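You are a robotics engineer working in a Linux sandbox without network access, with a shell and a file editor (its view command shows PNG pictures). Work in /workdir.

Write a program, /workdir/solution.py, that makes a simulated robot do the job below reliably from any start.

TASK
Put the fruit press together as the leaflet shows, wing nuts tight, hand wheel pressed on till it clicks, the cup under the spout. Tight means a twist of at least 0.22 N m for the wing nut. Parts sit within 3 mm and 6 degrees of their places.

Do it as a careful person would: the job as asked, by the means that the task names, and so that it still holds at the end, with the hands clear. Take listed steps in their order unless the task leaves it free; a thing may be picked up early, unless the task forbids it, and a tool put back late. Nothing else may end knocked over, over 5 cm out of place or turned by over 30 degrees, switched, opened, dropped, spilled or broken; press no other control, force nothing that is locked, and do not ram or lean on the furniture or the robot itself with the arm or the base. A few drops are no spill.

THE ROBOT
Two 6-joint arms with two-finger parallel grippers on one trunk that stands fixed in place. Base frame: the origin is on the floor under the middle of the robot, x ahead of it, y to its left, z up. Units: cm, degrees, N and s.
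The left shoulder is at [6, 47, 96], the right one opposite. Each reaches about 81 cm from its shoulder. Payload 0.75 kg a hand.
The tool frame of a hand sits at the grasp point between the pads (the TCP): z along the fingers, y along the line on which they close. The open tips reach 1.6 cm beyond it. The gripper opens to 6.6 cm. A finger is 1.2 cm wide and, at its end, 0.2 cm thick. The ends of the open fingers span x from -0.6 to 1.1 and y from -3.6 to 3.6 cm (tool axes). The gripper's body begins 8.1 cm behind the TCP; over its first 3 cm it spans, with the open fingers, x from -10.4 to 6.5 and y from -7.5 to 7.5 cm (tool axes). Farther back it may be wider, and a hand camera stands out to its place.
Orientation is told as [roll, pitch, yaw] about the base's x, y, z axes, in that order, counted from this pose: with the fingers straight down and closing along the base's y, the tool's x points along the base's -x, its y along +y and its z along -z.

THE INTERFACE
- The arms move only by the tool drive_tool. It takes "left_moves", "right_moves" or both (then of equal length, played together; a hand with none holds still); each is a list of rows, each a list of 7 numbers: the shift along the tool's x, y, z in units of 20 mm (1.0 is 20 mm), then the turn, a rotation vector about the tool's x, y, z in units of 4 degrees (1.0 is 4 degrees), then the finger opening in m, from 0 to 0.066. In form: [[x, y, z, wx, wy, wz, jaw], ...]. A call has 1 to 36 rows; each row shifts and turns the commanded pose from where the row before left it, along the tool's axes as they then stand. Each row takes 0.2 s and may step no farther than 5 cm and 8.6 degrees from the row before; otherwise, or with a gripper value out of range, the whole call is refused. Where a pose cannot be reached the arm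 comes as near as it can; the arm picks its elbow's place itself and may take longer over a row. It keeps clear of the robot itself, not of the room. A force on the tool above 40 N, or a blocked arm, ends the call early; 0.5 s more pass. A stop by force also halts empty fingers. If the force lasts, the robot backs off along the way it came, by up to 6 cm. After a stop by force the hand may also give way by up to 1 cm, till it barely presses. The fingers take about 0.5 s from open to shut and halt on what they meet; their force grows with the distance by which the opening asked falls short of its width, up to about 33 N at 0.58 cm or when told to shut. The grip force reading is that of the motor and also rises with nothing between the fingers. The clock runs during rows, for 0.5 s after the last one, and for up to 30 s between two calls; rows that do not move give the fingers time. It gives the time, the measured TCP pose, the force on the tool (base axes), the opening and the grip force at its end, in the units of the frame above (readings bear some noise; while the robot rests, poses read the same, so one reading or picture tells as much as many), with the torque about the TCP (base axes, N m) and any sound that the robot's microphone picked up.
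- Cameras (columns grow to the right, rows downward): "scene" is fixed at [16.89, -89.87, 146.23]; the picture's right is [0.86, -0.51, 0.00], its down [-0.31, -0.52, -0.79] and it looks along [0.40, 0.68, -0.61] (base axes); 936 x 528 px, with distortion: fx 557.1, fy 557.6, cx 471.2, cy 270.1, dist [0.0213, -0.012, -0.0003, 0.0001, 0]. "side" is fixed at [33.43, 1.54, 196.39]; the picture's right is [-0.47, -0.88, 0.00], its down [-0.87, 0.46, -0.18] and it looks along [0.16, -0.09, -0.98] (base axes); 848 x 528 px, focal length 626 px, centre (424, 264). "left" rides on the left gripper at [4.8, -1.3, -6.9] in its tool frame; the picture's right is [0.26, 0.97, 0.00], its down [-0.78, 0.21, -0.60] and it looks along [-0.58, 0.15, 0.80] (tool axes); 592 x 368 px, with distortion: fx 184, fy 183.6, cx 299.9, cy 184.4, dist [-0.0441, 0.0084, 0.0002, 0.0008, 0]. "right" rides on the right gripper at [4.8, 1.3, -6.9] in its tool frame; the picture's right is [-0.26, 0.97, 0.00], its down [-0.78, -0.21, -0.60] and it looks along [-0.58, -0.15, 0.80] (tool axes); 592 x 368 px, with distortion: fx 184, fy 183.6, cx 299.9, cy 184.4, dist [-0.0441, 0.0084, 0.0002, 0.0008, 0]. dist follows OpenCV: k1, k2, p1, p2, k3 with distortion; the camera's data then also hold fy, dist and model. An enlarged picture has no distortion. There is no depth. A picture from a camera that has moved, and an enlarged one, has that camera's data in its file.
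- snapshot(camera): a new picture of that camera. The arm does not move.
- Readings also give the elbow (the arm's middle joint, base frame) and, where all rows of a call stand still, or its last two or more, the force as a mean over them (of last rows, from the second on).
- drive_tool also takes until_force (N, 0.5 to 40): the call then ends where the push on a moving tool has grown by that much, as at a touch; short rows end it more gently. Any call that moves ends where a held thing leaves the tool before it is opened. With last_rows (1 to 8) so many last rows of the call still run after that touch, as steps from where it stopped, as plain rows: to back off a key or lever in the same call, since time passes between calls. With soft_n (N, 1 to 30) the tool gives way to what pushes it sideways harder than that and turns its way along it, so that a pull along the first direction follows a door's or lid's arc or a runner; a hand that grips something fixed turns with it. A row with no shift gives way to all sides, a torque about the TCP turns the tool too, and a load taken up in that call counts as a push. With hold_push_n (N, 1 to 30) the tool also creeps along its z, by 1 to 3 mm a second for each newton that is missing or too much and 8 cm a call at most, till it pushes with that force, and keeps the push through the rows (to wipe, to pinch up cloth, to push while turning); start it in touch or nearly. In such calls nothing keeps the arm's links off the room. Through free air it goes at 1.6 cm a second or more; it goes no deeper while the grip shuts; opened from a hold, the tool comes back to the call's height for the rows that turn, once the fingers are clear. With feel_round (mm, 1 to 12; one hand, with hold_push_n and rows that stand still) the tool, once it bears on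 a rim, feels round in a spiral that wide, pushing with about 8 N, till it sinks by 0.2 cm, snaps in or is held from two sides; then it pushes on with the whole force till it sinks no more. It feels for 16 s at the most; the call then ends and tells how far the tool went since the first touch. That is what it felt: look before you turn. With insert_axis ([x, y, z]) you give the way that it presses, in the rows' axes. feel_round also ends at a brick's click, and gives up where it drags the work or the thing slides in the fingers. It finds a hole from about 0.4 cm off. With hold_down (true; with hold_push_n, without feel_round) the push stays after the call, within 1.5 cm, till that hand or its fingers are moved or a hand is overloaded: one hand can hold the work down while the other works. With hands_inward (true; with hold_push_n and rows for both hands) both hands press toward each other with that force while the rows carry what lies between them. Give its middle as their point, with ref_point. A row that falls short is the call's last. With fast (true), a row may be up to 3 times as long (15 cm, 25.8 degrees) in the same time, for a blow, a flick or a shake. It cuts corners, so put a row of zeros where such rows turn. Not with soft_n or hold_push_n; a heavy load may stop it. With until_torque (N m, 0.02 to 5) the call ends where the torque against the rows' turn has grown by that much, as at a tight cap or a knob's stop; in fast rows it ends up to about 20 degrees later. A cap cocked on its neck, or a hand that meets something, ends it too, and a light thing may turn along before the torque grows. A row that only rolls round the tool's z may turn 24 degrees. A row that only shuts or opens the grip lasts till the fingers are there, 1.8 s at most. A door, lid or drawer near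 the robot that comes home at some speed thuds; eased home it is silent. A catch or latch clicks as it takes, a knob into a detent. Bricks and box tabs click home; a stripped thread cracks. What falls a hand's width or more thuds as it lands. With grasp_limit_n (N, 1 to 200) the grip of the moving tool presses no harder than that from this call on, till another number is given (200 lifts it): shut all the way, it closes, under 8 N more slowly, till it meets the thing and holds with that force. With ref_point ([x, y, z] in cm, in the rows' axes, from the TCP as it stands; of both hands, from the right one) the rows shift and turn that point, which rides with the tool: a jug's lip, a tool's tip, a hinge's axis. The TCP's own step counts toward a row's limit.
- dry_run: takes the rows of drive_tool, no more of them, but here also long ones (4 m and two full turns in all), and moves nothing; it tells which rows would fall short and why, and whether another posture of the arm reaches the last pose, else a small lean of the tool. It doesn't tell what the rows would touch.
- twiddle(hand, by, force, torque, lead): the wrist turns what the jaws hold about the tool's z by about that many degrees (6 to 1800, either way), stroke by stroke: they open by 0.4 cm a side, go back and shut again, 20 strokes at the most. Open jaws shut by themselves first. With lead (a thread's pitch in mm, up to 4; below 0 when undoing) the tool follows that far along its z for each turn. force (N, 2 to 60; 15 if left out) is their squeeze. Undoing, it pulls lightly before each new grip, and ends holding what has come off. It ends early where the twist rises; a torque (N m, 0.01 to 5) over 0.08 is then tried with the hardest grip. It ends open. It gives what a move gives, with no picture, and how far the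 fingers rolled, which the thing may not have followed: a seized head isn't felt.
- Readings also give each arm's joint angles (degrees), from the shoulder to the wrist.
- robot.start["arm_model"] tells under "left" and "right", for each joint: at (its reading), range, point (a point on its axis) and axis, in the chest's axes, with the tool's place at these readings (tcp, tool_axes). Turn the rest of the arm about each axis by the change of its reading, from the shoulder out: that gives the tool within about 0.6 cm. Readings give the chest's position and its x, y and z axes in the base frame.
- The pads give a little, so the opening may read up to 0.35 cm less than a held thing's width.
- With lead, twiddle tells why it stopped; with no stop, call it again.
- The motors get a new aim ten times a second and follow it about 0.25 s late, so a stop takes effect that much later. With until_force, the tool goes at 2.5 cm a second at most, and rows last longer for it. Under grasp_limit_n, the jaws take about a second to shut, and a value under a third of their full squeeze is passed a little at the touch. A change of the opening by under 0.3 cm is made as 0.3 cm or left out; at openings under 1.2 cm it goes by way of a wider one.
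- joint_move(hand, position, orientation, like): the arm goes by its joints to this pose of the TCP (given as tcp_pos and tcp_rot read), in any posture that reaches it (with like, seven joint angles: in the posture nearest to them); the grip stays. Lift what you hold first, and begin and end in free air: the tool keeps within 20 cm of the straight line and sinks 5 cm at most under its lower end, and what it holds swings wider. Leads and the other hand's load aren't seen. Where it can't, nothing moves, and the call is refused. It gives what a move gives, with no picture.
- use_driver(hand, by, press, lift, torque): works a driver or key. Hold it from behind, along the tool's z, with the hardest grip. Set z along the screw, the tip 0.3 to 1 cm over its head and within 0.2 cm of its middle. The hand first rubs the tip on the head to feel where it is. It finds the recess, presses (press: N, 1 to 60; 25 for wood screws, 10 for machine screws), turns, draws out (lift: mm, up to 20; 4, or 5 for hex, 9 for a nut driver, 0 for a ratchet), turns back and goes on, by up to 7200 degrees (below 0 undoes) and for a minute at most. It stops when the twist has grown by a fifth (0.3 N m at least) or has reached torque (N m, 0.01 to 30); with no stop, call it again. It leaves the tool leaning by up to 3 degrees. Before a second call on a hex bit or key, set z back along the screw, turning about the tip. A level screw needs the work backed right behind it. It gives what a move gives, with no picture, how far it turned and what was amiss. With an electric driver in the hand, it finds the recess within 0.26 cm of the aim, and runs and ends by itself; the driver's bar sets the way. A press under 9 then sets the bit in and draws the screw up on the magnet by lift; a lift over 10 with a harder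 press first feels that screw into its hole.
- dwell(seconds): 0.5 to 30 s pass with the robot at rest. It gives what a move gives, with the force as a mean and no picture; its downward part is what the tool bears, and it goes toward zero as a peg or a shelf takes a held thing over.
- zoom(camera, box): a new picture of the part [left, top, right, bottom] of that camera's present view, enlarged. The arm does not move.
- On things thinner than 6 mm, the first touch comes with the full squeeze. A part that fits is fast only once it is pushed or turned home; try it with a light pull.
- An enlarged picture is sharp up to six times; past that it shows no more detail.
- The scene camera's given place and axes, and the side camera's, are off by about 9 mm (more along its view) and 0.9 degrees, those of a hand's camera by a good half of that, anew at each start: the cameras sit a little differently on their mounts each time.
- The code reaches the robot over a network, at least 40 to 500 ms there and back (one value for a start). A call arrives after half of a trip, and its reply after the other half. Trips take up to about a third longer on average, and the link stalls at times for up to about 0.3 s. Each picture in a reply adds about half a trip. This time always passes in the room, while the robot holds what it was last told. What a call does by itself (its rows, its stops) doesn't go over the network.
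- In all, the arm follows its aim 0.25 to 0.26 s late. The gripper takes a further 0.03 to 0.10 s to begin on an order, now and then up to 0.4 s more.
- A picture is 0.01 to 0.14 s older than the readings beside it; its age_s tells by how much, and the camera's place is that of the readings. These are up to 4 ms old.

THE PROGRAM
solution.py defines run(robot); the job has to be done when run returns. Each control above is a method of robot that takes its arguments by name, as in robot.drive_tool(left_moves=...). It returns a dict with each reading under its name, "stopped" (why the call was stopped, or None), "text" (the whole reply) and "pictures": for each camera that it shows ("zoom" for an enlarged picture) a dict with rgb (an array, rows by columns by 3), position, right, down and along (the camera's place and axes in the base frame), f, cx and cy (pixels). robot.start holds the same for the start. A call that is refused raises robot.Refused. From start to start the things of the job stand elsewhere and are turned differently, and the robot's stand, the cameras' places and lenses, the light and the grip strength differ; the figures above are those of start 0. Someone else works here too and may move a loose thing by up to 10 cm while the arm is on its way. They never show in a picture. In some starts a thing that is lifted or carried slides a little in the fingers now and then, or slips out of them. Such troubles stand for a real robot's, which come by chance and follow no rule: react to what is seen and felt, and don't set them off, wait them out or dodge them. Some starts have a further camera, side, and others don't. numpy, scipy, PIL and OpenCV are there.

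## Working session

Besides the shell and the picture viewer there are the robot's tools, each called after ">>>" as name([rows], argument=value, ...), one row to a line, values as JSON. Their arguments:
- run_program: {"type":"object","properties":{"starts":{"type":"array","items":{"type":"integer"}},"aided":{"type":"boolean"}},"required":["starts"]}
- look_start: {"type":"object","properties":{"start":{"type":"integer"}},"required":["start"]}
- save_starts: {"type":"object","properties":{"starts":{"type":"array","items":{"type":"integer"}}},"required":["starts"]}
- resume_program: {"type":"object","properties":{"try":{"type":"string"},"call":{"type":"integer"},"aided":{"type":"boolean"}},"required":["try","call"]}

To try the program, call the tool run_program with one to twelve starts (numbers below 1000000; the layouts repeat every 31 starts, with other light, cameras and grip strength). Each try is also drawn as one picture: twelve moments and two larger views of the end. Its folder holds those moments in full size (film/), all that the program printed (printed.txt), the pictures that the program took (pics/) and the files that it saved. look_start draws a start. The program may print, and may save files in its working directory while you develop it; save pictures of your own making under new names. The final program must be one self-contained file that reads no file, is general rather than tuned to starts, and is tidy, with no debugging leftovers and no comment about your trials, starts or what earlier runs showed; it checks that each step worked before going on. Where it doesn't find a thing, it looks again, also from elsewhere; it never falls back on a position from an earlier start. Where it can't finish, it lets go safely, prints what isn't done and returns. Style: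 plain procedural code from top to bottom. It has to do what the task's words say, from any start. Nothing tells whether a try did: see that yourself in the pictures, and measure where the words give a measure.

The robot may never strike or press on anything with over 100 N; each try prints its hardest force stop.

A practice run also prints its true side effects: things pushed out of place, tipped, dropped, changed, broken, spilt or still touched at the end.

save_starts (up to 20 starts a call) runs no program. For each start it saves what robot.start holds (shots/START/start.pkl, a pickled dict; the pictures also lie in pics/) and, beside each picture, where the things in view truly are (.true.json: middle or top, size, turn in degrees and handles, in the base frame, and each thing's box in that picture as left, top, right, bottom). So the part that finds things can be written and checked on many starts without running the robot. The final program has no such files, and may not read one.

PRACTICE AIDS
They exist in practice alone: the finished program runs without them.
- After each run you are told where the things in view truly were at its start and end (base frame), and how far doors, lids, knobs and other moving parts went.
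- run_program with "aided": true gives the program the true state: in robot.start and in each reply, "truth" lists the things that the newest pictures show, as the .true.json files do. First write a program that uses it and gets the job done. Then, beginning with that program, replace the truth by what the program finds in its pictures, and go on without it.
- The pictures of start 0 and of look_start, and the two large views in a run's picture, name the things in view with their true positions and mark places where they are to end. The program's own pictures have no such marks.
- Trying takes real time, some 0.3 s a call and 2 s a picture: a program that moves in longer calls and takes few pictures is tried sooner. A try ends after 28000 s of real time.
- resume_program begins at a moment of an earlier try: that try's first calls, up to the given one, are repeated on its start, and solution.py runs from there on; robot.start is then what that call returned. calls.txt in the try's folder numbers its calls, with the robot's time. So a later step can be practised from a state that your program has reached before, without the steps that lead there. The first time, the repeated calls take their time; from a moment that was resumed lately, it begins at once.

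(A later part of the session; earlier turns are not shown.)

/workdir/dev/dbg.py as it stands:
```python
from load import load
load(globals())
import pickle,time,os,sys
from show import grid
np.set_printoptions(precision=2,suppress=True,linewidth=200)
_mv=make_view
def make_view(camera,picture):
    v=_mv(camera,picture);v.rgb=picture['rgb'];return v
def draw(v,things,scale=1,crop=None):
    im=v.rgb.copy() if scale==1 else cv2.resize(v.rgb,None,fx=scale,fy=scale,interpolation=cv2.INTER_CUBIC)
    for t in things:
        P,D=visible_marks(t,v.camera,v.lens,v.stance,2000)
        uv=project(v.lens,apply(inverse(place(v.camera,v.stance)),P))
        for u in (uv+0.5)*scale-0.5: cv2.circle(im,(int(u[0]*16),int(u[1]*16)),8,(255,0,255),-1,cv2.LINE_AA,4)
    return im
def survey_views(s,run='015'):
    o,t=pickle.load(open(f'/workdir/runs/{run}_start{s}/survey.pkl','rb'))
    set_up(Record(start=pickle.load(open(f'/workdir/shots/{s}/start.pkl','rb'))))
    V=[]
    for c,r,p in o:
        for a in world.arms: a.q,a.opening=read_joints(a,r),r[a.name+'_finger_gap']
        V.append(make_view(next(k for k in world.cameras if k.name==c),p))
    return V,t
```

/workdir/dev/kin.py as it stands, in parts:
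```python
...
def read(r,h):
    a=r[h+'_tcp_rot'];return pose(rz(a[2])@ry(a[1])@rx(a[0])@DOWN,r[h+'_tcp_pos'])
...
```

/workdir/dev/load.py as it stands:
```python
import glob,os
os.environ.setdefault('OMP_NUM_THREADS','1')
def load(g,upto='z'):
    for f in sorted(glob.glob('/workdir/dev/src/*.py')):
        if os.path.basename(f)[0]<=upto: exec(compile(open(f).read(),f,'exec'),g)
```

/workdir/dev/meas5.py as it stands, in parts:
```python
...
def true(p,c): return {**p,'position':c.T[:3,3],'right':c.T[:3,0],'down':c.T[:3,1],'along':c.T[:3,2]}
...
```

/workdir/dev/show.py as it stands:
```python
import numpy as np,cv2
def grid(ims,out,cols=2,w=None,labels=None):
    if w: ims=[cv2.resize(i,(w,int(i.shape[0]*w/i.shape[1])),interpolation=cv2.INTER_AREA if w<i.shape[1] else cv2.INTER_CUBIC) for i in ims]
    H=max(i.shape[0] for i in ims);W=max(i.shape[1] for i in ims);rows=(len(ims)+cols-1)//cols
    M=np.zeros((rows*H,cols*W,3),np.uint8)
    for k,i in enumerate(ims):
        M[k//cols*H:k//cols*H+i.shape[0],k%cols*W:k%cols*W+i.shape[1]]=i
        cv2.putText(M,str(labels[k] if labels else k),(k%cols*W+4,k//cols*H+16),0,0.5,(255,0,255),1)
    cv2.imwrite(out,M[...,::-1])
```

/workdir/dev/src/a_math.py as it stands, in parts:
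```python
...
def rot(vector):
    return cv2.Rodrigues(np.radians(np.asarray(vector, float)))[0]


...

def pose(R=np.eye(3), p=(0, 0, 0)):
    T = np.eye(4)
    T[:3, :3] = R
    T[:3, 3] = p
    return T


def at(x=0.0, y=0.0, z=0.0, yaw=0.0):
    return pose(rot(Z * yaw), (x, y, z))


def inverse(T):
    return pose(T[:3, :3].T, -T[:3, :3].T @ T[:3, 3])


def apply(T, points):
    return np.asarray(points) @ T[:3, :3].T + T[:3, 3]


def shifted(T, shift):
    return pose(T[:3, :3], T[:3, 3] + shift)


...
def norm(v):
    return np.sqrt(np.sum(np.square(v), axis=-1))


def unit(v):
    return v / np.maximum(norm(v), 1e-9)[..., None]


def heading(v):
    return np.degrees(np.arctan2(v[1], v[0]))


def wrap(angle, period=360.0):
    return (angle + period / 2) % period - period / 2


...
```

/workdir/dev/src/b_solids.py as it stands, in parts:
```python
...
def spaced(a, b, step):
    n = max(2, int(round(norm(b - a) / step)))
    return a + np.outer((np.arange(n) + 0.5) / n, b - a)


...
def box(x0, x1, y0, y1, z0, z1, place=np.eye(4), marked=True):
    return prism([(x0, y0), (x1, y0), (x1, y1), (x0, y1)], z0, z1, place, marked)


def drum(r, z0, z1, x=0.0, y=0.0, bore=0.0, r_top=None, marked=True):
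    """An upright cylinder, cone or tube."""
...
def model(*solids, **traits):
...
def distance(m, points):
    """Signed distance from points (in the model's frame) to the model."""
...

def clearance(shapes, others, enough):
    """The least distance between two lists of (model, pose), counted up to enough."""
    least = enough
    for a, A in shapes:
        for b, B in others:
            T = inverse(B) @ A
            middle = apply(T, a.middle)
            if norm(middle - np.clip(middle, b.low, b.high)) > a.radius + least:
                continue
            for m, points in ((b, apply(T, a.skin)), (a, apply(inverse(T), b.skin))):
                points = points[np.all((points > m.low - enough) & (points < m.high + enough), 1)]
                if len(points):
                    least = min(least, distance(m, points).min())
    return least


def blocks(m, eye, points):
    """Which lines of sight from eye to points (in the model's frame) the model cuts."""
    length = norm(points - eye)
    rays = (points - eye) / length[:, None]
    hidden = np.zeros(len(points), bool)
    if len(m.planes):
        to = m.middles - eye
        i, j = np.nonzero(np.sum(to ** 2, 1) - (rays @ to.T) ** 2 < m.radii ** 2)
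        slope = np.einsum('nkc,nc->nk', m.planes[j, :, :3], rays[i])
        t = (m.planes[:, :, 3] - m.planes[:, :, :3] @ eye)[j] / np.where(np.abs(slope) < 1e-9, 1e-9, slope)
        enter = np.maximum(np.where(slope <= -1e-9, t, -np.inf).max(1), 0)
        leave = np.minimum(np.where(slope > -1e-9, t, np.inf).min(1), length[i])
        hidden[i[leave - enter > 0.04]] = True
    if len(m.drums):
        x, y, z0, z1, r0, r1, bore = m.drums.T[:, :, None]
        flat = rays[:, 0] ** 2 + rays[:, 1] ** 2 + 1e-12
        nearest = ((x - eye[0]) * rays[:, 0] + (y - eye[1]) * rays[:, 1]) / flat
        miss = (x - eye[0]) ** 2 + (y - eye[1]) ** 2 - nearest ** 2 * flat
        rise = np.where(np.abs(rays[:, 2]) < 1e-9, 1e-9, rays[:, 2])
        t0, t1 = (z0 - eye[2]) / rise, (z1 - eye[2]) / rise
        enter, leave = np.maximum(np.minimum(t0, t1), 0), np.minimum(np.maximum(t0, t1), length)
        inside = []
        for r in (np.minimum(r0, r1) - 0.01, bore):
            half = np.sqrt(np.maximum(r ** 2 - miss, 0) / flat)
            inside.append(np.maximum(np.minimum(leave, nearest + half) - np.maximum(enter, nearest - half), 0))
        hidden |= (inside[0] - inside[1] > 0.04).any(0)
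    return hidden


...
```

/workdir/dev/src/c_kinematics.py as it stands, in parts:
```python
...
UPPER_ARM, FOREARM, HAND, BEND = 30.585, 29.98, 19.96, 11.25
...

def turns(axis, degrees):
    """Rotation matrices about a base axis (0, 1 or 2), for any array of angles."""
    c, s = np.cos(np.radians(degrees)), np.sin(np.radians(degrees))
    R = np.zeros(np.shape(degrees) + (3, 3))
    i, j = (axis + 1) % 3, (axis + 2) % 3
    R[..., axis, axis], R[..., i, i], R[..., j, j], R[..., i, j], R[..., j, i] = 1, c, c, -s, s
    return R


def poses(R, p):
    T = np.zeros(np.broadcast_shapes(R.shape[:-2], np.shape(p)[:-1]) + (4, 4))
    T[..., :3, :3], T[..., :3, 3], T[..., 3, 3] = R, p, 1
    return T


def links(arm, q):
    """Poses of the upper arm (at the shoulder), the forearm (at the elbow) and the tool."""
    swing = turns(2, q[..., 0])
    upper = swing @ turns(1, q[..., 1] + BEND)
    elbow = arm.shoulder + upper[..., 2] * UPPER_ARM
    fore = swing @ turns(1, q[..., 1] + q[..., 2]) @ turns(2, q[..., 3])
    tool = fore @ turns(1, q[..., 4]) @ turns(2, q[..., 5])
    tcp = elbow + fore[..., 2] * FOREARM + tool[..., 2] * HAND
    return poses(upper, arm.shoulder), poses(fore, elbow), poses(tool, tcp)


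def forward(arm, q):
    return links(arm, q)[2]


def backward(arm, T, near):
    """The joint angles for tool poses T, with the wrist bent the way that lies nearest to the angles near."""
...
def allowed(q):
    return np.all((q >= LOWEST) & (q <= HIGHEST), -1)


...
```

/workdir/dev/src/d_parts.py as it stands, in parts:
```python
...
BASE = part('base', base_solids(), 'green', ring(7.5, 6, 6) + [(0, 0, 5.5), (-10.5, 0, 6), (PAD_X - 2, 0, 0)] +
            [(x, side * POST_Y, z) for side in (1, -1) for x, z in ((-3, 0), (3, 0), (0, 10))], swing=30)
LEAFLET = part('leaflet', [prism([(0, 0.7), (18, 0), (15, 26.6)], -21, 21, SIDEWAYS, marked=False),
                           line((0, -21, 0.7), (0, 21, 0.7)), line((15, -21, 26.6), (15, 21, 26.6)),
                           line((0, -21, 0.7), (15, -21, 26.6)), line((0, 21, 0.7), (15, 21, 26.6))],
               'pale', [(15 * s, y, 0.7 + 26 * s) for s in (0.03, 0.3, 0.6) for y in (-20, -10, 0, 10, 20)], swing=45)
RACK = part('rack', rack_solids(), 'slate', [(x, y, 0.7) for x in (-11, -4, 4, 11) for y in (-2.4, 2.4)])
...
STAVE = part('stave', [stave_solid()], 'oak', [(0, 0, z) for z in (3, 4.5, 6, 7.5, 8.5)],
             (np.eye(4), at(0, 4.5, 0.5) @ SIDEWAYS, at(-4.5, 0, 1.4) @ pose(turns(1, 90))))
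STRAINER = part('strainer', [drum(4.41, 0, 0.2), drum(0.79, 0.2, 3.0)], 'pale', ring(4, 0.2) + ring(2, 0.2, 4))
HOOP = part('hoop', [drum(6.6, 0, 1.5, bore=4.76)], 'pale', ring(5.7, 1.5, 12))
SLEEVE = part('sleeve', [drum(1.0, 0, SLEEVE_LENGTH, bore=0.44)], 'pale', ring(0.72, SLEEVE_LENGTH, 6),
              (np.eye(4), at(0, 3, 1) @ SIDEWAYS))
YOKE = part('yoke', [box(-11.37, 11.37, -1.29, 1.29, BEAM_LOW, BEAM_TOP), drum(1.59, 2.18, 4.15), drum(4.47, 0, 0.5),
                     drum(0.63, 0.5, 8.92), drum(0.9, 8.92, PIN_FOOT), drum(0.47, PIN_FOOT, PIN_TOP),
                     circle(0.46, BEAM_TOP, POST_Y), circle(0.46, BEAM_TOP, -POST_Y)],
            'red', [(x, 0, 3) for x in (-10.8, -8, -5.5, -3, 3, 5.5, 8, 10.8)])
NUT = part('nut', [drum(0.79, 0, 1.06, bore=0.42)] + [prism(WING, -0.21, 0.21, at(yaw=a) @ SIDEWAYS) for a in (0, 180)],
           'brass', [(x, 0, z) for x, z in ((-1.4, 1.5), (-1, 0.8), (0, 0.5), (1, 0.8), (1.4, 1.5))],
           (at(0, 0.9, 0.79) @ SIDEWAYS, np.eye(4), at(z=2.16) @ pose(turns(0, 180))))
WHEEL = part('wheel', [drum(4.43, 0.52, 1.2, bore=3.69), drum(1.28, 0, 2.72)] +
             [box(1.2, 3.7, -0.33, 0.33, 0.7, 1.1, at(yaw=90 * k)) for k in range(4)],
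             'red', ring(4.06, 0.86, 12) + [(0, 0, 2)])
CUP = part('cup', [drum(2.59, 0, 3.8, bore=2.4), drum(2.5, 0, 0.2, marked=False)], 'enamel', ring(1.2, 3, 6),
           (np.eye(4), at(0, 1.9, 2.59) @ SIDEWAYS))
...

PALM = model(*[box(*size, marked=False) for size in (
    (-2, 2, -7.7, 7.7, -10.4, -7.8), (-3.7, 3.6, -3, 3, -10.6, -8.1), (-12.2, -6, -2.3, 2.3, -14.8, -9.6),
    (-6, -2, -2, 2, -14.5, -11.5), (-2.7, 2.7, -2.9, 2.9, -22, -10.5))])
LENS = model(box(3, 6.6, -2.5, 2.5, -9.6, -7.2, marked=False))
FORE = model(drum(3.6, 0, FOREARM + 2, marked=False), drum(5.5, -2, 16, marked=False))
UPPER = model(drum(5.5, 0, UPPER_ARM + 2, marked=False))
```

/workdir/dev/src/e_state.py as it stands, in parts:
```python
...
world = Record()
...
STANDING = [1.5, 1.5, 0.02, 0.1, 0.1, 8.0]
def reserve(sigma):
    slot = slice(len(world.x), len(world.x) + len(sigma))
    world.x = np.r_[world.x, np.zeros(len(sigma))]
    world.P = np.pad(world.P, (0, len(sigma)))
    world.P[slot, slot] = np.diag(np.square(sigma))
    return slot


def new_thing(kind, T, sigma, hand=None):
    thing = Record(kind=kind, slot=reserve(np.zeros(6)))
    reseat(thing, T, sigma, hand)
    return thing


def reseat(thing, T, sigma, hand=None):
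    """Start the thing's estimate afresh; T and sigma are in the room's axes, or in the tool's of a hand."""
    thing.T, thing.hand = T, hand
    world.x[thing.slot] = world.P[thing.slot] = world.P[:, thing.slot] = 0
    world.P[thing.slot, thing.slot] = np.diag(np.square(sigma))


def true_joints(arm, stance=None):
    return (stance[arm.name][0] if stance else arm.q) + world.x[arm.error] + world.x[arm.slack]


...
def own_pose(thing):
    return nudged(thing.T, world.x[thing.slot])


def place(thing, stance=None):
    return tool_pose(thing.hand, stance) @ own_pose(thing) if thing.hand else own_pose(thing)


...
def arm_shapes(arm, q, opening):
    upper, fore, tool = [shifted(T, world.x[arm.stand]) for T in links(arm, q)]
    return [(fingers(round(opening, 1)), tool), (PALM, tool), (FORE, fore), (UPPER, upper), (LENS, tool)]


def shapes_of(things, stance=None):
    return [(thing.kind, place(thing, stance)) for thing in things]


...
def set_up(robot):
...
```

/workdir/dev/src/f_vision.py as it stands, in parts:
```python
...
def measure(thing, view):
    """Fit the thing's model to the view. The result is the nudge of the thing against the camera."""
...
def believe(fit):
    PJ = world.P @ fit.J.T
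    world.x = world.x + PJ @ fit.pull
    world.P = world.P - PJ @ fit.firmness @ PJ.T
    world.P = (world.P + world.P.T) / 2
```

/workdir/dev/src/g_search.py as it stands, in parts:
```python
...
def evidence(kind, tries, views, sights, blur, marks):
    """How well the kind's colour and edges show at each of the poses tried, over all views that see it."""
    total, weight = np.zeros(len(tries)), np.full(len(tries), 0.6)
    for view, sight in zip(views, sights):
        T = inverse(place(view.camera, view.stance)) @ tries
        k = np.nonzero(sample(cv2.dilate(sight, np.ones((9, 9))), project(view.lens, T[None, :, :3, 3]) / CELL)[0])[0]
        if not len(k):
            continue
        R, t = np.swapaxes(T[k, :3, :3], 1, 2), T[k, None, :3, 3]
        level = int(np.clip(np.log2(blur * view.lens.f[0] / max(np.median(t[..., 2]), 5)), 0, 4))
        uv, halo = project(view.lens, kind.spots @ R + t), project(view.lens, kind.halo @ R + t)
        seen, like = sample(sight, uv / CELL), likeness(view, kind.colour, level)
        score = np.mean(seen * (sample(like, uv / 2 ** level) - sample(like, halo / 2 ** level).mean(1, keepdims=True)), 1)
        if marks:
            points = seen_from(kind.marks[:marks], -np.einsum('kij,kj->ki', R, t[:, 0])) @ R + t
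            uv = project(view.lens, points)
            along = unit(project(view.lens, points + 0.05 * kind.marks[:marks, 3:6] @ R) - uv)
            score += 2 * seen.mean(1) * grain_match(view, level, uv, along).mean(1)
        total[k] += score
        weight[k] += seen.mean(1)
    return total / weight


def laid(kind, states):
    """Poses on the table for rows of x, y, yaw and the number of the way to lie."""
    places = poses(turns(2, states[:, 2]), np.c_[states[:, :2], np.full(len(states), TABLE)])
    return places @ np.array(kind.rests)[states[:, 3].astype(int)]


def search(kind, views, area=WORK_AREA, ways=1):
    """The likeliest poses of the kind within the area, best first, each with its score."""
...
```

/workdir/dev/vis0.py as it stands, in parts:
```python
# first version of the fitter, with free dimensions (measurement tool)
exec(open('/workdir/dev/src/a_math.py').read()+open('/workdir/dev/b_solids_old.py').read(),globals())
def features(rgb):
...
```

```bash
cd /workdir/dev; python - <<'EOF'
s=open('src/a_math.py').read()
s=s.replace("    return np.sqrt(np.sum(np.square(v), axis=-1))","    return np.sqrt(np.einsum('...i,...i', v, v))")
s=s.replace('''def inverse(T):
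    return pose(T[:3, :3].T, -T[:3, :3].T @ T[:3, 3])''','''def inverse(T):
    return np.linalg.inv(T)''')
s=s.replace('''def pose(R=np.eye(3), p=(0, 0, 0)):
    T = np.eye(4)
    T[:3, :3] = R
    T[:3, 3] = p
    return T
''','''def turns(axis, degrees):
    """Rotation matrices about a base axis (0, 1 or 2), for any array of angles."""
    c, s = np.cos(np.radians(degrees)), np.sin(np.radians(degrees))
    R = np.zeros(np.shape(degrees) + (3, 3))
    i, j = (axis + 1) % 3, (axis + 2) % 3
    R[..., axis, axis], R[..., i, i], R[..., j, j], R[..., i, j], R[..., j, i] = 1, c, c, -s, s
    return R


def pose(R=np.eye(3), p=np.zeros(3)):
    T = np.zeros(max(R.shape[:-2], np.shape(p)[:-1], key=len) + (4, 4))
    T[..., :3, :3], T[..., :3, 3], T[..., 3, 3] = R, p, 1
    return T
''')
s=s.replace("return pose(rot(Z * yaw), (x, y, z))","return pose(turns(2, yaw), (x, y, z))")
s=s.replace("    return pose(T[:3, :3], T[:3, 3] + shift)","    return pose(T[..., :3, :3], T[..., :3, 3] + shift)")
open('src/a_math.py','w').write(s)
s=open('src/c_kinematics.py').read()
a=s.index('def turns(');b=s.index('def links(')
s=(s[:a]+s[b:]).replace('poses(','pose(')
open('src/c_kinematics.py','w').write(s)
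s=open('src/b_solids.py').read()
s=s.replace("n = max(2, int(round(norm(b - a) / step)))","n = int(np.clip(round(norm(b - a) / step), 2, 25 / step))")
a=s.index('def clearance(');b=s.index('def blocks(')
s=s[:a]+'''def clearance(shapes, others, enough):
    """The least distance between two lists of (model, pose), counted up to enough."""
    least = enough
    middles = np.array([apply(B, b.middle) for b, B in others])
    radii = np.array([b.radius for b, _ in others])
    for a, A in shapes:
        for k in np.nonzero(norm(middles - apply(A, a.middle)) < radii + a.radius + enough)[0]:
            b, B = others[k]
            T = inverse(B) @ A
            if boxes_apart(a, T, b, least):
                continue
            for m, points in ((b, apply(T, a.skin)), (a, apply(inverse(T), b.skin))):
                inside = (points > m.low - enough) & (points < m.high + enough)
                points = points[inside[:, 0] & inside[:, 1] & inside[:, 2]]
                if len(points):
                    least = min(least, distance(m, points).min())
    return least


def boxes_apart(a, T, b, by):
    R, offset = T[:3, :3], apply(T, a.middle) - b.middle
    half_a, half_b = a.high - a.middle, b.high - b.middle
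    return max((np.abs(offset) - np.abs(R) @ half_a - half_b).max(),
               (np.abs(offset @ R) - half_b @ np.abs(R) - half_a).max()) > by


'''+s[b:]
open('src/b_solids.py','w').write(s)
s=open('src/g_search.py').read()
s=s.replace("places = poses(","places = pose(")
s=s.replace("""    return total / weight
""","""    for thing in world.things:
        if thing.kind is kind:
            total[distance(kind, apply(inverse(place(thing)), tries[:, :3, :3] @ kind.middle + tries[:, :3, 3])) < 0.9] = 0
    return total / weight
""")
open('src/g_search.py','w').write(s)
s=open('src/d_parts.py').read()
a=s.index('PALM = ')
s=s[:a]+'''PALM = model(*[box(*size, marked=False) for size in (
    (-2, 2, -7.7, 7.7, -10.4, -7.8), (-3.7, 3.6, -3, 3, -10.6, -8.1), (-2.7, 2.7, -2.9, 2.9, -22, -10.5))])
MOUNT = model(box(-12.2, -6, -2.3, 2.3, -14.8, -9.6, marked=False), box(-6, -3, -2, 2, -14.5, -11.5, marked=False))
LENS = model(box(3, 6.6, -2.5, 2.5, -9.6, -7.2, marked=False))
FORE = model(drum(3.5, 0, FOREARM + 1, marked=False), drum(5.5, -2, 15, marked=False))
UPPER = model(drum(5.5, 0, UPPER_ARM + 2, marked=False))
TRUNK = model(box(-20, 19, -62, 62, 60, 84, marked=False), box(-8, 8, -6, 6, 84, 170, marked=False))
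TABLE_TOP = model(box(-25, 47, -68, 68, -5, 0, marked=False))
WALL = model(box(-70, 60, 69, 80, -10, 80, marked=False))
'''
open('src/d_parts.py','w').write(s)
s=open('src/e_state.py').read()
s=s.replace("(PALM, tool), (FORE, fore), (UPPER, upper), (LENS, tool)]","(PALM, tool), (MOUNT, tool), (LENS, tool), (FORE, fore), (UPPER, upper)]")
s=s.replace("thing = Record(kind=kind, slot=reserve(np.zeros(6)))","thing = Record(kind=kind, slot=reserve(np.zeros(6)), seated=False)")
open('src/e_state.py','w').write(s)
EOF
cat > layouts.py <<'EOF'
# rough layouts of all 31 starts for offline planning tests
from dbg import *
import json
KIND={'oak stave':STAVE,'post sleeve':SLEEVE,'strainer disc':STRAINER,'basket hoop':HOOP,'press yoke':YOKE,'enamel juice cup':CUP}
out={}
for s in map(int,sys.argv[2:]):
    st=pickle.load(open(f'../shots/{s}/start.pkl','rb'));set_up(Record(start=st));tr={}
    for c in ('side','scene','left','right'):
        for t in json.load(open(f'../shots/{s}/pics/000_{c}.true.json'))['things']: tr[tuple(t['centre'])]=t
    tr=list(tr.values())
    for t in tr: world.things.append(new_thing(KIND[t['name']],at(*t['centre'][:2],t['foot_top_z'][0],t['yaw']),[.03,.03,.03,.1,.1,.5]))
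    for side in (1,-1):
        S=sorted([t for t in tr if 'stave' in t['name']],key=lambda t:side*t['centre'][1])[:5];world.things.append(new_thing(RACK,at(*S[2]['centre'][:2],74,S[2]['yaw']),[.03,.03,.03,.1,.1,.5]))
    V=[]
    for c in world.cameras:
        v=make_view(c,st['pictures'][c.name]);V.append(v)
        if c.hand: believe(measure(c.hand.fingers,v))
        for t in sorted(world.things,key=lambda t:-t.kind.radius)[:8]:
            f=measure(t,v)
            if f and f.quality>0.55 and f.count>60: believe(f)
    sc=[]
    for kind in (BASE,LEAFLET,WHEEL,NUT,NUT):
        T,q=search(kind,V)[0];world.things.append(new_thing(kind,T,STANDING));sc.append(q)
    out[s]=[(t.kind.name,place(t)) for t in world.things]
    print(s,len(tr),[(t.kind.name[0],*place(t)[:2,3].round().astype(int).tolist(),round(heading(place(t)[:,0])),round(float(q),1)) for t,q in zip(world.things[-5:],sc)],flush=True)
pickle.dump(out,open(sys.argv[1],'wb'))
EOF
export OMP_NUM_THREADS=1; (python layouts.py lay_a.pkl $(seq 0 15) > /tmp/a.txt 2>&1 &  python layouts.py lay_b.pkl $(seq 16 30) > /tmp/b.txt 2>&1; wait); cat /tmp/a.txt /tmp/b.txt | tr -d "'"
```

```text
0 16 [(b, 60, -10, -1, 0.8), (l, 83, 4, -6, 1.2), (w, 44, -51, -125, 1.5), (n, 42, 18, 87, 0.6), (n, 69, -18, 119, 0.6)]
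1 16 [(b, 50, 5, -1, 0.8), (l, 73, 0, 1, 0.4), (w, 56, -44, -93, 1.6), (n, 34, -38, -85, 1.0), (n, 52, 50, 90, 0.7)]
2 16 [(b, 55, -5, 0, 0.7), (l, 74, -10, 0, 0.6), (w, 39, -17, 172, 1.5), (n, 36, -43, 153, 0.8), (n, 35, -3, 178, 0.8)]
3 16 [(b, 50, -5, -1, 0.7), (l, 61, -18, -40, 0.3), (w, 29, -23, 104, 1.5), (n, 32, 28, -50, 0.8), (n, 41, -18, 77, 0.6)]
4 16 [(b, 50, -10, 0, 0.8), (l, 70, -8, 1, 1.2), (w, 32, -47, 97, 1.4), (n, 31, -21, -150, 0.8), (n, 32, -11, -74, 0.8)]
5 16 [(b, 50, -5, 0, 0.7), (l, 73, 8, 6, 0.6), (w, 31, -49, -111, 1.2), (n, 31, 13, -77, 0.9), (n, 29, -2, 128, 0.6)]
6 16 [(b, 60, -10, 2, 0.6), (l, 34, 66, 78, 0.4), (w, 45, -36, 159, 1.3), (n, 41, -25, -121, 0.7), (n, 48, 15, -95, 0.6)]
7 16 [(b, 65, 6, 0, 0.6), (l, 86, -9, 3, 0.5), (w, 48, -39, 28, 1.4), (n, 47, 38, 123, 0.7), (n, 51, -17, 124, 0.6)]
8 16 [(b, 55, -10, 1, 0.8), (l, 85, 16, -18, 0.4), (w, 39, -17, 61, 1.8), (n, 53, 45, -4, 0.8), (n, 58, -29, 72, 0.7)]
9 16 [(b, 55, 0, 0, 0.7), (l, 78, -8, 8, 1.6), (w, 36, -35, 83, 1.4), (n, 35, -44, -16, 0.9), (n, 36, 9, -124, 0.7)]
10 16 [(b, 55, 5, 0, 0.7), (l, 77, 4, 9, 1.4), (w, 38, -35, 113, 1.4), (n, 46, 16, 144, 0.7), (n, 47, -8, 27, 0.8)]
11 16 [(b, 45, 0, 0, 0.6), (l, 69, -2, 0, 0.6), (w, 26, -8, 59, 1.2), (n, 25, -31, 131, 0.6), (n, 26, 16, 158, 0.6)]
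12 16 [(b, 55, -10, 0, 0.8), (l, 76, -12, -8, 1.5), (w, 39, -39, -163, 1.6), (n, 65, 38, 15, 1.0), (n, 41, -16, -164, 0.9)]
13 16 [(b, 55, 0, 1, 0.6), (l, 75, -4, -6, 0.7), (w, 34, -49, -115, 1.4), (n, 51, -16, 145, 0.7), (n, 51, -13, 28, 0.6)]
14 16 [(b, 50, -10, -1, 0.7), (l, 40, 66, 57, 0.4), (w, 34, -38, 71, 1.5), (n, 38, 45, -3, 0.8), (n, 60, -18, -130, 0.6)]
15 16 [(b, 50, -5, 0, 0.8), (l, 75, -1, 4, 0.7), (w, 60, -12, 174, 1.3), (n, 31, -57, 75, 0.9), (n, 43, 6, 23, 0.9)]
16 16 [(b, 50, -5, 0, 0.9), (l, 72, -5, 13, 0.7), (w, 39, -48, -163, 1.5), (n, 27, -11, 98, 0.9), (n, 44, 6, -1, 0.8)]
17 16 [(b, 60, 5, 0, 0.7), (l, 84, 1, 8, 0.6), (w, 41, -9, 76, 1.4), (n, 45, -37, 96, 0.8), (n, 42, 30, 36, 0.6)]
18 16 [(b, 45, -10, 1, 0.7), (l, 62, -6, 7, 1.3), (w, 29, -49, 3, 1.1), (n, 28, -17, -173, 0.8), (n, 32, 20, 7, 0.7)]
19 16 [(b, 65, 0, 0, 0.8), (l, 88, -3, -2, 1.4), (w, 48, -30, -99, 1.6), (n, 57, -19, -131, 1.0), (n, 55, 46, 123, 0.7)]
20 16 [(b, 50, -10, 0, 0.8), (l, 71, 7, -8, 0.6), (w, 32, -36, 100, 1.5), (n, 31, 7, -85, 1.0), (n, 37, -19, -51, 0.6)]
21 16 [(b, 45, -10, -2, 0.6), (l, 68, 3, -5, 0.6), (w, 29, -52, 180, 1.1), (n, 39, 2, -24, 0.6), (n, 55, -22, 4, 0.6)]
22 16 [(b, 50, 0, 1, 0.9), (l, 72, 0, 0, 1.4), (w, 35, -29, 117, 1.5), (n, 38, -13, 3, 0.9), (n, 38, 20, -85, 0.8)]
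23 16 [(b, 50, -5, 0, 0.8), (l, 74, -13, 3, 1.5), (w, 33, -43, 14, 1.7), (n, 40, -18, -48, 0.9), (n, 31, 38, 88, 0.8)]
24 16 [(b, 50, 0, 0, 0.8), (l, 73, -17, 5, 0.7), (w, 34, -50, -123, 1.5), (n, 50, -34, 84, 0.9), (n, 35, 35, 166, 0.7)]
25 16 [(b, 55, -10, -1, 1.0), (l, 92, -13, -4, 0.4), (w, 38, -48, -118, 1.5), (n, 32, -19, 104, 0.9), (n, 39, 5, -2, 0.7)]
26 16 [(b, 60, -5, 0, 0.9), (l, 81, -2, 10, 0.7), (w, 43, -44, -4, 1.6), (n, 45, -19, 95, 0.9), (n, 52, 9, 99, 0.7)]
27 16 [(b, 55, -10, -1, 0.8), (l, 77, 11, -8, 0.7), (w, 39, -57, 173, 1.2), (n, 33, 15, 121, 0.8), (n, 30, 57, 26, 0.6)]
28 16 [(b, 55, 0, 1, 0.7), (l, 77, 7, -4, 1.4), (w, 41, -9, -62, 1.5), (n, 33, 9, 46, 0.7), (n, 58, -27, 167, 0.7)]
29 16 [(b, 50, -10, 0, 0.9), (l, 73, -27, 4, 0.9), (w, 31, -20, 35, 1.6), (n, 50, -63, -117, 0.9), (n, 33, 18, 94, 0.9)]
30 16 [(b, 50, 0, 0, 0.8), (l, 70, -5, -4, 0.6), (w, 29, -40, 124, 1.4), (n, 32, -24, -177, 0.9), (n, 62, 17, -95, 0.5)]
```

```bash
cd /workdir/dev; cat > src/h_plan.py <<'EOF'


# ---------------------------------------------------------------- choosing grips and ways

PARK = np.array([0.0, -40, 110, 0, 70, 0])
NEUTRAL = np.array([0.0, 0, 90, 0, 0, 0])
PAD_X_OFFSET = 0.38


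def grips(point, width, tilts, azimuth=0.0, depth=0.8, cost=0.0, spare=1.4):
    """Tool poses in a part's frame that close along its y (turned by azimuth), with the camera below or above."""
    found = []
    for tilt in tilts:
        for side in (0, 180):
            R = turns(2, azimuth) @ turns(1, 180 - tilt) @ turns(2, side)
            found.append(Record(T=pose(R, point - R @ [PAD_X_OFFSET, 0, depth]), width=width,
                                opening=min(width + spare, 6.6), cost=cost + abs(tilt) / 45))
    return found


TILTS = (0, 15, 30, 42, 52, 62, 72, 81, 90)
ROUND = [at(yaw=a) for a in range(0, 360, 12)]
HALVES = [at(), at(yaw=180)]
STRAINER.alike, STRAINER.grips = ROUND, grips([0, 0, 2.1], 1.58, TILTS[:7], depth=0.9, spare=2)
HOOP.alike, HOOP.grips = ROUND, grips([0, 5.68, 0.85], 1.84, TILTS[:6] + tuple(-t for t in TILTS[1:6]), depth=1.05)
WHEEL.alike, WHEEL.grips = ROUND, grips([0, 0, 2.1], 2.56, TILTS, depth=1.0, spare=2)
CUP.alike, CUP.grips = ROUND, grips([0, 0, 2.2], 5.18, TILTS[2:8], depth=0.9)
SLEEVE.alike = ROUND + [at(z=SLEEVE_LENGTH) @ pose(turns(0, 180)) @ T for T in ROUND]
SLEEVE.grips = grips([0, 0, 4.6], 2.0, TILTS, depth=0.7, spare=2)
YOKE.alike = HALVES
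YOKE.grips = [g for a in range(0, 180, 15) for g in grips([0, 0, 7.2], 1.26, TILTS[3:], a, 0.7, spare=2.4)]
STAVE.alike = HALVES + [at(z=STAVE_LENGTH) @ pose(turns(0, 180)) @ T for T in HALVES]
STAVE.grips = (grips([0, 0, 7.8], 1.0, TILTS, depth=0.6) + grips([-0.8, 0, 8.1], 1.0, TILTS[5:], depth=1.0, cost=1) +
               grips([0, 0, 8.0], 2.8, TILTS, 90, 0.9, 0.5, 1.0) + grips([0, 0, 8.45], 2.8, TILTS[2:], 90, 1.2, 1.2, 0.9))
NUT.alike = HALVES
NUT.grips = grips([0, 0, 1.5], 3.4, TILTS[2:], 90, 1.15, spare=1.6)


def spot(places, path, costs=0.0):
    """Where a part stands or is to stand: equally good poses, and the shifts that lead out of there."""
    places = np.array(places)
    return Record(places=places, path=np.array(path, float), costs=costs + np.zeros(len(places)), known={})


def resting_spot(kind, T):
    return spot([T @ S for S in kind.alike], [Z * 1.2, Z * 3.2])


def room():
    T = at(*place(world.base)[:2, 3], TABLE)
    return [(TABLE_TOP, T), (WALL, T), (TRUNK, np.eye(4))]


def strain(arm, q):
    """How awkward postures are; infinite for those that the arm can't take."""
    q = q - world.x[arm.error]
    cost = (np.maximum(42 - q[..., 2], 0) / 8 + np.maximum(28 - np.abs(q[..., 4]), 0) / 8 + (q[..., 3] / 100) ** 2 +
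            (q[..., 5] / 130) ** 2 + np.maximum(q[..., 4] - 105, 0) / 8)
    return np.where(allowed(q) & (np.abs(q[..., 4]) > 9), cost, np.inf)


def joints_for(arm, T, near=NEUTRAL):
    return backward(arm, shifted(T, -world.x[arm.stand]), near)


def tool_at(arm, q):
    return shifted(forward(arm, q), world.x[arm.stand])


def room_left(arm, q, opening, others):
    """The clearance of the fingers, or that of the rest of the arm less what it needs on top."""
    shapes = arm_shapes(arm, q, opening)
    if abs(q[4]) > 70 and clearance(shapes[2:3], shapes[4:5], 1.0) < 0.5:
        return -1.0
    return min(clearance(shapes[:1], others, 1.0), clearance(shapes[1:5], others, 1.7) - 0.7)


def stance_at(thing, where, arm, grip):
    """The best posture in which the arm has that grip on the thing at the spot and can get away, or None."""
    key = arm.name, id(grip)
    if key not in where.known:
        others = shapes_of([t for t in world.things if t is not thing and not t.hand]) + room()
        tools, Q, costs = reaches(where, arm, grip)
        best = None
        for k in np.argsort(costs)[:16]:
            if costs[k] >= (best.cost - 0.3 if best else np.inf):
                break
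            itself = [(thing.kind, where.places[k])]
            least = room_left(arm, Q[k], grip.opening, others + itself * (grip.opening - grip.width > 3))
            if least < 0.15 or room_left(arm, Q[k], grip.opening, itself) < 0.1:
                continue
            least = min([least] + [room_left(arm, joints_for(arm, shifted(tools[k], shift), Q[k]), grip.width, others)
                                   for shift in where.path])
            for way in (-tools[k][:3, 2], unit(Z - tools[k][:3, 2]), Z):
                back = joints_for(arm, np.array([shifted(tools[k], way * d) for d in (1.5, 3, 4.5)]), Q[k])
                if least > 0.15 and allowed(back - world.x[arm.error]).all() and np.abs(back - Q[k]).max() < 35:
                    tight = min([least] + [room_left(arm, q, grip.opening, others + itself) + 0.1 for q in back])
                    cost = costs[k] + 3 * (1 - tight) ** 2
                    if tight > 0.15 and (not best or cost < best.cost):
                        best = Record(cost=cost, q=Q[k], index=k, way=way * 4.5, spot=where)
                    if tight > least - 0.1:
                        break
        where.known[key] = best
    return where.known[key]


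def reaches(where, arm, grip):
    """Tool poses, postures and their costs for each of the spot's poses."""
    tools = where.places @ grip.T
    Q = joints_for(arm, tools)
    costs = where.costs + strain(arm, Q)
    for shift in where.path:
        out = joints_for(arm, shifted(tools, shift), Q)
        costs[~allowed(out - world.x[arm.error]) | (np.abs(out - Q).max(1) > 45)] = np.inf
    return tools, Q, costs


def best_move(thing, source, target, arms=None, limit=np.inf):
    """The arm and grip that best take the thing from one spot to the other, or None."""
    bounds = [(grip.cost + reaches(source, arm, grip)[2].min() + reaches(target, arm, grip)[2].min(), arm, grip)
              for arm in arms or world.arms for grip in thing.kind.grips]
    best = None
    for bound, arm, grip in sorted(bounds, key=lambda b: b[0]):
        if bound >= (best.cost - 0.5 if best else limit):
            break
        put = stance_at(thing, target, arm, grip)
        take = put and stance_at(thing, source, arm, grip)
        if take and (not best or grip.cost + take.cost + put.cost < best.cost):
            best = Record(cost=grip.cost + take.cost + put.cost, thing=thing, arm=arm, grip=grip, take=take, put=put)
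    return best


def free_spots(thing):
    """Empty places on the table within reach of both arms, the handiest first."""
    kind, press = thing.kind, place(world.base)[:3, 3]
    others = shapes_of([t for t in world.things if t is not thing and not t.hand])
    grid = np.array([(x, y, TABLE) for x in np.arange(press[0] - 23, press[0] + 16, 1.5) for y in np.arange(-24, 25, 1.5)])
    far = np.max([norm(grid - arm.shoulder) for arm in world.arms], 0)
    rest = kind.rests[0]
    turned = [0] if len(kind.alike) >= len(ROUND) else range(0, 360 if kind is NUT else 180, 30)
    found = []
    for p in grid[np.argsort(far)[:np.sum(far < 76)]]:
        for yaw in turned:
            T = at(*p, yaw) @ rest
            if any(norm(p - U[:3, 3]) < 4 and abs(wrap(yaw - a)) < 20 for U, a in found):
                continue
            if apply(T, kind.skin)[:, 0].min() > press[0] - 24 and clearance([(kind, T)], others, 1.6) > 1.5:
                found.append((T, yaw))
                yield resting_spot(kind, T)


def plan_moves(thing, target):
    """One move that takes the thing to the target, or two by way of a free place on the table."""
    source = resting_spot(thing.kind, place(thing))
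    direct = best_move(thing, source, target)
    best, cost = ([direct], direct.cost) if direct else ([], np.inf)
    if cost > 11:
        for tried, stop in enumerate(free_spots(thing)):
            second = best_move(thing, stop, target, limit=cost - 5)
            first = second and best_move(thing, source, stop, limit=cost - 4 - second.cost)
            if first and first.cost + second.cost + 4 < cost:
                best, cost = [first, second], first.cost + second.cost + 4
            if tried > (8 if best else 80):
                break
    return best


def moving_shapes(arm, q):
    shapes = arm_shapes(arm, q, arm.opening)
    return shapes[:5] + ([(arm.held.kind, tool_at(arm, q) @ own_pose(arm.held))] if arm.held else [])


def hindrances(arm):
    other = world.arms[arm is world.arms[0]]
    return (shapes_of([t for t in world.things if t is not arm.held]) + room() +
            arm_shapes(other, true_joints(other), other.opening))


def raised(arm, q, height):
    """The posture with the tool at least that high, drawn in as far as the arm's length calls for."""
    T = tool_at(arm, q)
    T[2, 3] = max(T[2, 3], height)
    wrist = T[:3, 3] - T[:3, 2] * HAND - arm.shoulder
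    excess = norm(wrist[:2]) - np.sqrt(max(59.0 ** 2 - wrist[2] ** 2, 100))
    T[:2, 3] -= unit(wrist[:2]) * max(excess, 0)
    return joints_for(arm, T, q)


def route(arm, goal):
    """Postures that lead to the goal clear of everything, or None."""
    start, others = true_joints(arm), hindrances(arm)
    ends = [(tool_at(arm, q)[:3, 3], clearance(moving_shapes(arm, q), others, 2.0)) for q in (start, goal)]

    def passable(a, b):
        steps = 2 + int(np.abs(b - a) @ [1.2, 1.2, 0.9, 0.4, 0.5, 0.2] / 2.5)
        for q in np.linspace(a, b, steps + 1)[1:][world.random.permutation(steps)]:
            tcp = tool_at(arm, q)[:3, 3]
            need = min([2.0] + [0.7 * least + 0.12 * norm(tcp - p) for p, least in ends])
            if not allowed(q - world.x[arm.error]) or clearance(moving_shapes(arm, q), others, 2.0) < need:
                return False
        return True

    ways = [[]] + [[raised(arm, start, z), raised(arm, goal, z)] for z in (88, 94, 100, 106, 112, 118)]
    for via in [PARK] + list((start + goal) / 2 + world.random.normal(size=(12, 6)) * 20 + [0, -25, 15, 0, 0, 0]):
        ways += [[raised(arm, start, z), via, raised(arm, goal, z)] for z in (0, 100, 112)]
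    for way in ways:
        stops = [start] + way + [goal]
        if all(passable(a, b) for a, b in zip(stops, stops[1:])):
            return [b for a, b in zip(stops, stops[1:]) if np.abs(b - a).max() > 0.01]
    return None


# ---------------------------------------------------------------- where the parts belong

def seats(kind, x, y, z, yaw=0.0):
    turned = ROUND if len(kind.alike) >= len(ROUND) or kind is NUT else HALVES
    return [place(world.base) @ at(x, y, z, yaw) @ S for S in turned]


def pocket_spot(k):
    a = 18 + 36 * k
    x, y = POCKET_RADIUS * np.cos(np.radians(a)), POCKET_RADIUS * np.sin(np.radians(a))
    return spot(seats(STAVE, x, y, TRAY_FLOOR + 0.1, a + 90) + seats(STAVE, x, y, TRAY_FLOOR + 1.1, a + 90),
                [Z * 1.2, Z * 2.4], np.array([0, 0, 1.5, 1.5]))
EOF
cat > t_plan.py <<'EOF'
from dbg import *
L={**pickle.load(open('lay_a.pkl','rb')),**pickle.load(open('lay_b.pkl','rb'))}
K={k.name:k for k in (BASE,LEAFLET,RACK,STAVE,STRAINER,HOOP,SLEEVE,YOKE,NUT,WHEEL,CUP)}
def desc(ms):
    if not ms: return 'NONE'
    return '+'.join(f"{m.arm.name[0]}{round(np.degrees(np.arccos(-m.grip.T[2,2])))}{'w' if m.grip.width>2.7 else ''}{'^' if m.grip.T[2,0]>0.01 else ''}:{m.cost:.0f}" for m in ms)
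def setup(s):
    set_up(Record(start=pickle.load(open(f'../shots/{s}/start.pkl','rb'))))
    B=[T for n,T in L[s] if n=='base'][0]
    for n,T in L[s]:
        if n=='leaflet': T=at(B[0,3]+21,B[1,3],74)
        if n=='base': T=at(*(np.round(B[:2,3]/5)*5),74)
        world.things.append(new_thing(K[n],T,STANDING))
        if n=='base': world.base=world.things[-1]
    for a in world.arms: a.q=PARK.copy()
def do(kind,target):
    c=[t for t in world.things if t.kind is kind and not t.seated];t0=time.time()
    P=[(best_move(t,resting_spot(kind,place(t)),target)) for t in c];P=[p for p in P if p and p.cost<=11]
    if P: ms=[min(P,key=lambda m:m.cost)]
    else:
        t=min(c,key=lambda t:norm(place(t)[:3,3]-target.places[0][:3,3]));ms=plan_moves(t,target)
    t=ms[0].thing if ms else c[0];reseat(t,target.places[0],STANDING);t.seated=True
    print(kind.name[:3],desc(ms),end=' ',flush=True)
if __name__=='__main__':
  for s in map(int,sys.argv[1:]):
    setup(s);t0=time.time();print(s,place(world.base)[:2,3],end=' ')
    do(STRAINER,spot(seats(STRAINER,0,0,TRAY_FLOOR+.1),[Z*1.2,Z*2.6]))
    d=np.array([[norm(pocket_spot(k).places[0][:3,3]-a.shoulder) for a in world.arms] for k in range(10)]);o=np.argsort(d[:,0]-d[:,1]);far=np.zeros(10);far[o[:5]]=d[o[:5],0];far[o[5:]]=d[o[5:],1]
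    for k in np.argsort(-far): do(STAVE,pocket_spot(k))
    do(HOOP,spot(seats(HOOP,0,0,13.8),[Z*1.5,Z*3]))
    for y in (1,-1): do(SLEEVE,spot(seats(SLEEVE,0,y*POST_Y,COLUMN_TOP+.1),[Z*4,Z*8.8]))
    do(YOKE,spot(seats(YOKE,0,0,15.6,90),[Z*1.5,Z*3]))
    for y in (1,-1): do(NUT,spot(seats(NUT,0,y*POST_Y,20.0),[Z*1,Z*2]))
    do(WHEEL,spot(seats(WHEEL,0,0,24.9),[Z*1,Z*2]))
    do(CUP,spot(seats(CUP,PAD_X,0,PAD_TOP+.1),[Z*.4-X*2,Z*.4-X*4.5,Z*3-X*5]))
    print(round(time.time()-t0),'s')
EOF
export OMP_NUM_THREADS=1; (timeout 550 python t_plan.py 0 19 > /tmp/a.txt 2>&1 &  timeout 550 python t_plan.py 24 12 > /tmp/b.txt 2>&1; wait); cat /tmp/a.txt /tmp/b.txt
```

```text
0 [ 60. -10.] str l15:1+r30:1 sta r81w:4 sta NONE sta r42^:3 sta r30:2 sta r30:2 sta NONE sta NONE sta r42^:3 sta l15w:2+r30:2 sta l15:1+r30w:6 hoo NONE sle l52:2 sle r30:2 yok NONE nut l90w:3 nut NONE whe r42:1 cup r30w:1 67 s
19 [65.  0.] str NONE sta NONE sta NONE sta NONE sta NONE sta l62:4 sta r62^:4 sta r42w:3 sta r0:1+l42w:7 sta r42w:9 sta r0:1+l42w:7 hoo NONE sle l42:3 sle r42:2 yok NONE nut l90w:3 nut r90w:4 whe r62:2 cup r30w:1 61 s
24 [50.  0.] str l42:2 sta l52w:4 sta NONE sta NONE sta NONE sta r42^:2 sta l42:3 sta r15w:2 sta r15:1 sta r42^:6 sta r30:2 hoo r15:3 sle l15:1 sle l52:4 yok l42:2 nut l81w:4 nut r90w:3 whe r42:1 cup l42w:2 55 s
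12 [ 55. -10.] str NONE sta r30w:3 sta NONE sta r42:2 sta r15:1 sta r15:1 sta NONE sta NONE sta r42^:3 sta r0:1 sta r0:2 hoo NONE sle r42:3 sle NONE yok l62:3 nut NONE nut NONE whe r42:1 cup r30w^:1 91 s
```

```bash
cd /workdir/dev; cat > why.py <<'EOF'
from t_plan import *
NAMES=['fing','palm','mount','lens','fore']
def gname(g): return f"{round(np.degrees(np.arccos(np.clip(-g.T[2,2],-1,1))))}{'w' if g.width>2.7 else ''}{'^' if g.T[2,0]>0.01 else ''}"
def why(thing,where,arm,label=''):
    out=[]
    for g in thing.kind.grips:
        tools,Q,c=reaches(where,arm,g)
        if not np.isfinite(c.min()): continue
        s=stance_at(thing,where,arm,g)
        if s: out.append(f'{gname(g)}={s.cost:.1f}');continue
        k=c.argmin();oth=[t for t in world.things if t is not thing];sh=arm_shapes(arm,Q[k],g.opening)[:5]
        O=list(zip([t.kind.name for t in oth]+['table','wall','trunk','self'],shapes_of(oth)+room()+[(thing.kind,where.places[k])]))
        d,n=min((clearance([a],[o],2)-(0.7 if i else 0),NAMES[i]+'/'+on) for i,a in enumerate(sh) for on,o in O)
        out.append(f'{gname(g)}:{n}{d:.1f}')
    print(label,arm.name,' '.join(out))
if __name__=='__main__':
    setup(24);R,Lf=world.arms
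    st=[t for t in world.things if t.kind is STAVE];st.sort(key=lambda t:-place(t)[1,3])
    for t in (st[0],st[4]): why(t,resting_spot(STAVE,place(t)),Lf,'src')
    for k in (0,1,2): why(st[0],pocket_spot(k),Lf,f'p{k}')
    setup(12);R,Lf=world.arms
    for kind,tg in ((STRAINER,spot(seats(STRAINER,0,0,TRAY_FLOOR+.1),[Z*1.2,Z*2.6])),(HOOP,spot(seats(HOOP,0,0,13.8),[Z*1.5,Z*3]))):
        t=[t for t in world.things if t.kind is kind][0]
        for a in world.arms: why(t,resting_spot(kind,place(t)),a,'src');why(t,tg,a,'dst')
        print([s.places[0][:2,3] for s in free_spots(t)])
EOF
export OMP_NUM_THREADS=1; python why.py
```

```text
src left 0=0.4 0=0.4 15=0.6 15^=0.3 30=1.0 30^=0.6 42=1.8 42^=0.7 52=1.5 52^=0.8 62=1.4 62^=0.8 72=1.2 72^:mount/table-0.9 81=1.1 81^:mount/table-2.9 90=1.0 90^:mount/table-3.0 62=1.3 62^=0.7 72=1.2 72^:mount/table-0.5 81=1.1 81^:mount/table-2.6 90=1.1 90^:mount/table-3.1 0w=0.5 0w=0.5 15w=0.6 15w^=0.5 30w=1.7 30w^=0.5 42w=1.8 42w^=0.6 52w=1.0 52w^=1.9 62w=0.8 62w^=2.1 72w=0.7 72w^:mount/nut-0.8 81w=0.7 81w^:mount/table-2.7 90w:palm/sleeve0.0 90w^:lens/table-3.1 30w=1.7 30w^=0.7 42w=2.0 42w^=0.9 52w=1.2 52w^=2.0 62w=1.0 62w^=2.2 72w=0.8 72w^:mount/nut-0.3 81w=0.7 81w^:mount/table-2.2 90w=2.0 90w^:lens/table-3.1
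src left 0=0.2 0=0.2 15=0.3 15^=0.7 30=0.6 30^=1.5 42:lens/stave-0.3 42^:mount/stave-2.1 52:lens/stave-1.5 52^:mount/stave-2.6 62:lens/stave-1.5 62^:mount/stave-2.4 72:palm/stave-1.9 72^:mount/stave-2.6 81:palm/stave-2.0 81^:mount/table-2.9 90:palm/stave-3.2 90^:palm/stave-3.2 62:lens/stave-1.7 62^:mount/stave-2.6 72:palm/stave-1.5 72^:mount/stave-2.6 81:palm/stave-1.8 81^:mount/table-2.6 90:palm/stave-3.2 90^:fore/stave-3.8 0w=0.6 0w=0.6 15w=1.6 15w^=0.9 30w:palm/base-0.1 30w^:palm/base-0.1 42w:palm/base-0.1 42w^:palm/base-0.1 52w:palm/base-0.1 52w^:palm/base-0.1 62w:palm/base-0.1 62w^=2.9 72w=1.7 72w^:mount/table-0.6 81w=1.2 81w^:mount/table-2.7 90w=1.2 90w^:lens/table-3.1 30w:palm/base-0.1 30w^:palm/base-0.1 42w:palm/base-0.1 42w^:palm/base-0.1 52w:palm/base-0.1 52w^:palm/base-0.1 62w:palm/base0.1 62w^=2.8 72w=1.3 72w^:mount/table-0.1 81w=1.0 81w^:mount/table-2.2 90w=2.3 90w^:lens/table-3.1
p0 left 30:lens/base-1.1 30^:palm/base-0.4 42:palm/base-1.3 42^:palm/base-1.5 52:palm/base-1.6 52^:palm/base-1.6 62:palm/base-1.7 62^:palm/base-2.0 72:palm/base-2.0 72^:palm/base-2.0 81:palm/base-2.0 81^:palm/base-2.0 90:palm/base-2.0 90^:palm/base-2.0 62:palm/base-2.0 62^:palm/base-2.0 72:palm/base-1.7 72^:palm/base-1.5 81:lens/base-1.7 81^:lens/base-1.1 90:lens/base-1.7 90^:palm/base-1.4
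p1 left 30:palm/base-0.9 42:palm/base-1.4 42^:palm/base-1.4 52:fing/base-1.1 62:fing/base-1.1 62^:fing/base-1.1 72:fing/base-1.0 72^:fing/base-1.0 81:fing/base-0.9 81^:fing/base-0.9 90:fing/base-0.9 90^:fing/base-1.0 62:fing/base-0.8 62^:fing/base-0.8 72:fing/base-0.5 72^:fing/base-0.5 81:fing/base-0.5 81^:fing/base-0.5 90:fing/base-0.5 90^:fing/base-0.6
p2 left 15:fing/base-0.2 15^:fing/base-0.2 30:fing/base-0.2 30^=4.1 42=0.8 42^=0.9 52=1.1 52^=1.0 62=1.4 62^=1.1 72=1.0 72^=1.2 81=0.9 81^=1.4 90=2.3 90^=3.0 62=1.4 62^=1.0 72=1.0 72^=1.2 81=0.8 81^=1.4 90=2.2 90^=3.0 15w=2.3 15w^=1.6 30w=2.4 30w^=2.8 42w=2.6 42w^=2.8 52w=2.2 52w^=3.4 62w=1.8 62w^:mount/stave-1.5 72w=1.9 72w^:mount/stave-1.4 81w=1.4 81w^:mount/stave-0.9 90w=1.6 90w^:mount/rack-1.7 30w=1.0 30w^=1.5 42w=1.2 42w^=1.4 52w=1.6 52w^=2.2 62w=2.0 62w^:mount/stave-1.1 72w=1.5 72w^:mount/stave-1.6 81w=2.2 81w^:mount/stave-0.9 90w=1.9 90w^:mount/rack-1.7
src right 
dst right 15=0.0 15^=1.0 30=0.3 30^=0.9 42=0.7 42^=0.8 52=2.6 52^=1.3 62:lens/base-0.5 62^:fing/base0.1 72:lens/sleeve-1.3 72^:mount/table-1.7
src left 0=0.0 0=0.0 15=0.5 15^=0.0 30=1.2 30^=0.0 42=0.0 42^=0.1 52=0.0 52^:mount/table-2.0 62:lens/table-0.3 62^:mount/table-3.2 72:lens/table-2.0 72^:mount/table-3.1
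dst left 62:palm/base-0.3 62^:mount/stave-1.6 72:palm/stave-0.4 72^:mount/rack-2.0
[array([53. ,  7.5])]
src right 30:fing/table0.1 30^:fing/table0.1 42:fing/table0.1 42^:mount/table-0.4 52:fing/self0.1 52^:mount/table-3.2 62:lens/table-1.5 62^:mount/table-3.2 30^:fing/table0.1 30:fing/table0.1 42^:mount/table-0.4 42:fing/table0.1 52^:mount/table-3.2 52:fing/self0.1 62^:mount/table-3.2 62:lens/table-1.5
dst right 0=0.5 0=0.5 15=0.2 15^=0.6 30=0.2 30^=1.0 42=0.4 42^=1.1 52=1.0 52^:palm/base-1.9 62:fing/self-0.3 62^:palm/base-1.9 15^=0.6 15=0.3 30^=0.7 30=0.6 42^=0.7 42=0.9 52^:fing/self-0.1 52=1.2 62^:fing/self-0.6 62:fing/self-0.3
src left 
dst left 52:fing/base-0.5 52^:fing/base-0.8 62:fing/self-0.3 62^:fing/self-0.6 52^:fing/self-0.1 52=0.3 62^:palm/base-1.9 62:palm/base-1.6
[]
```

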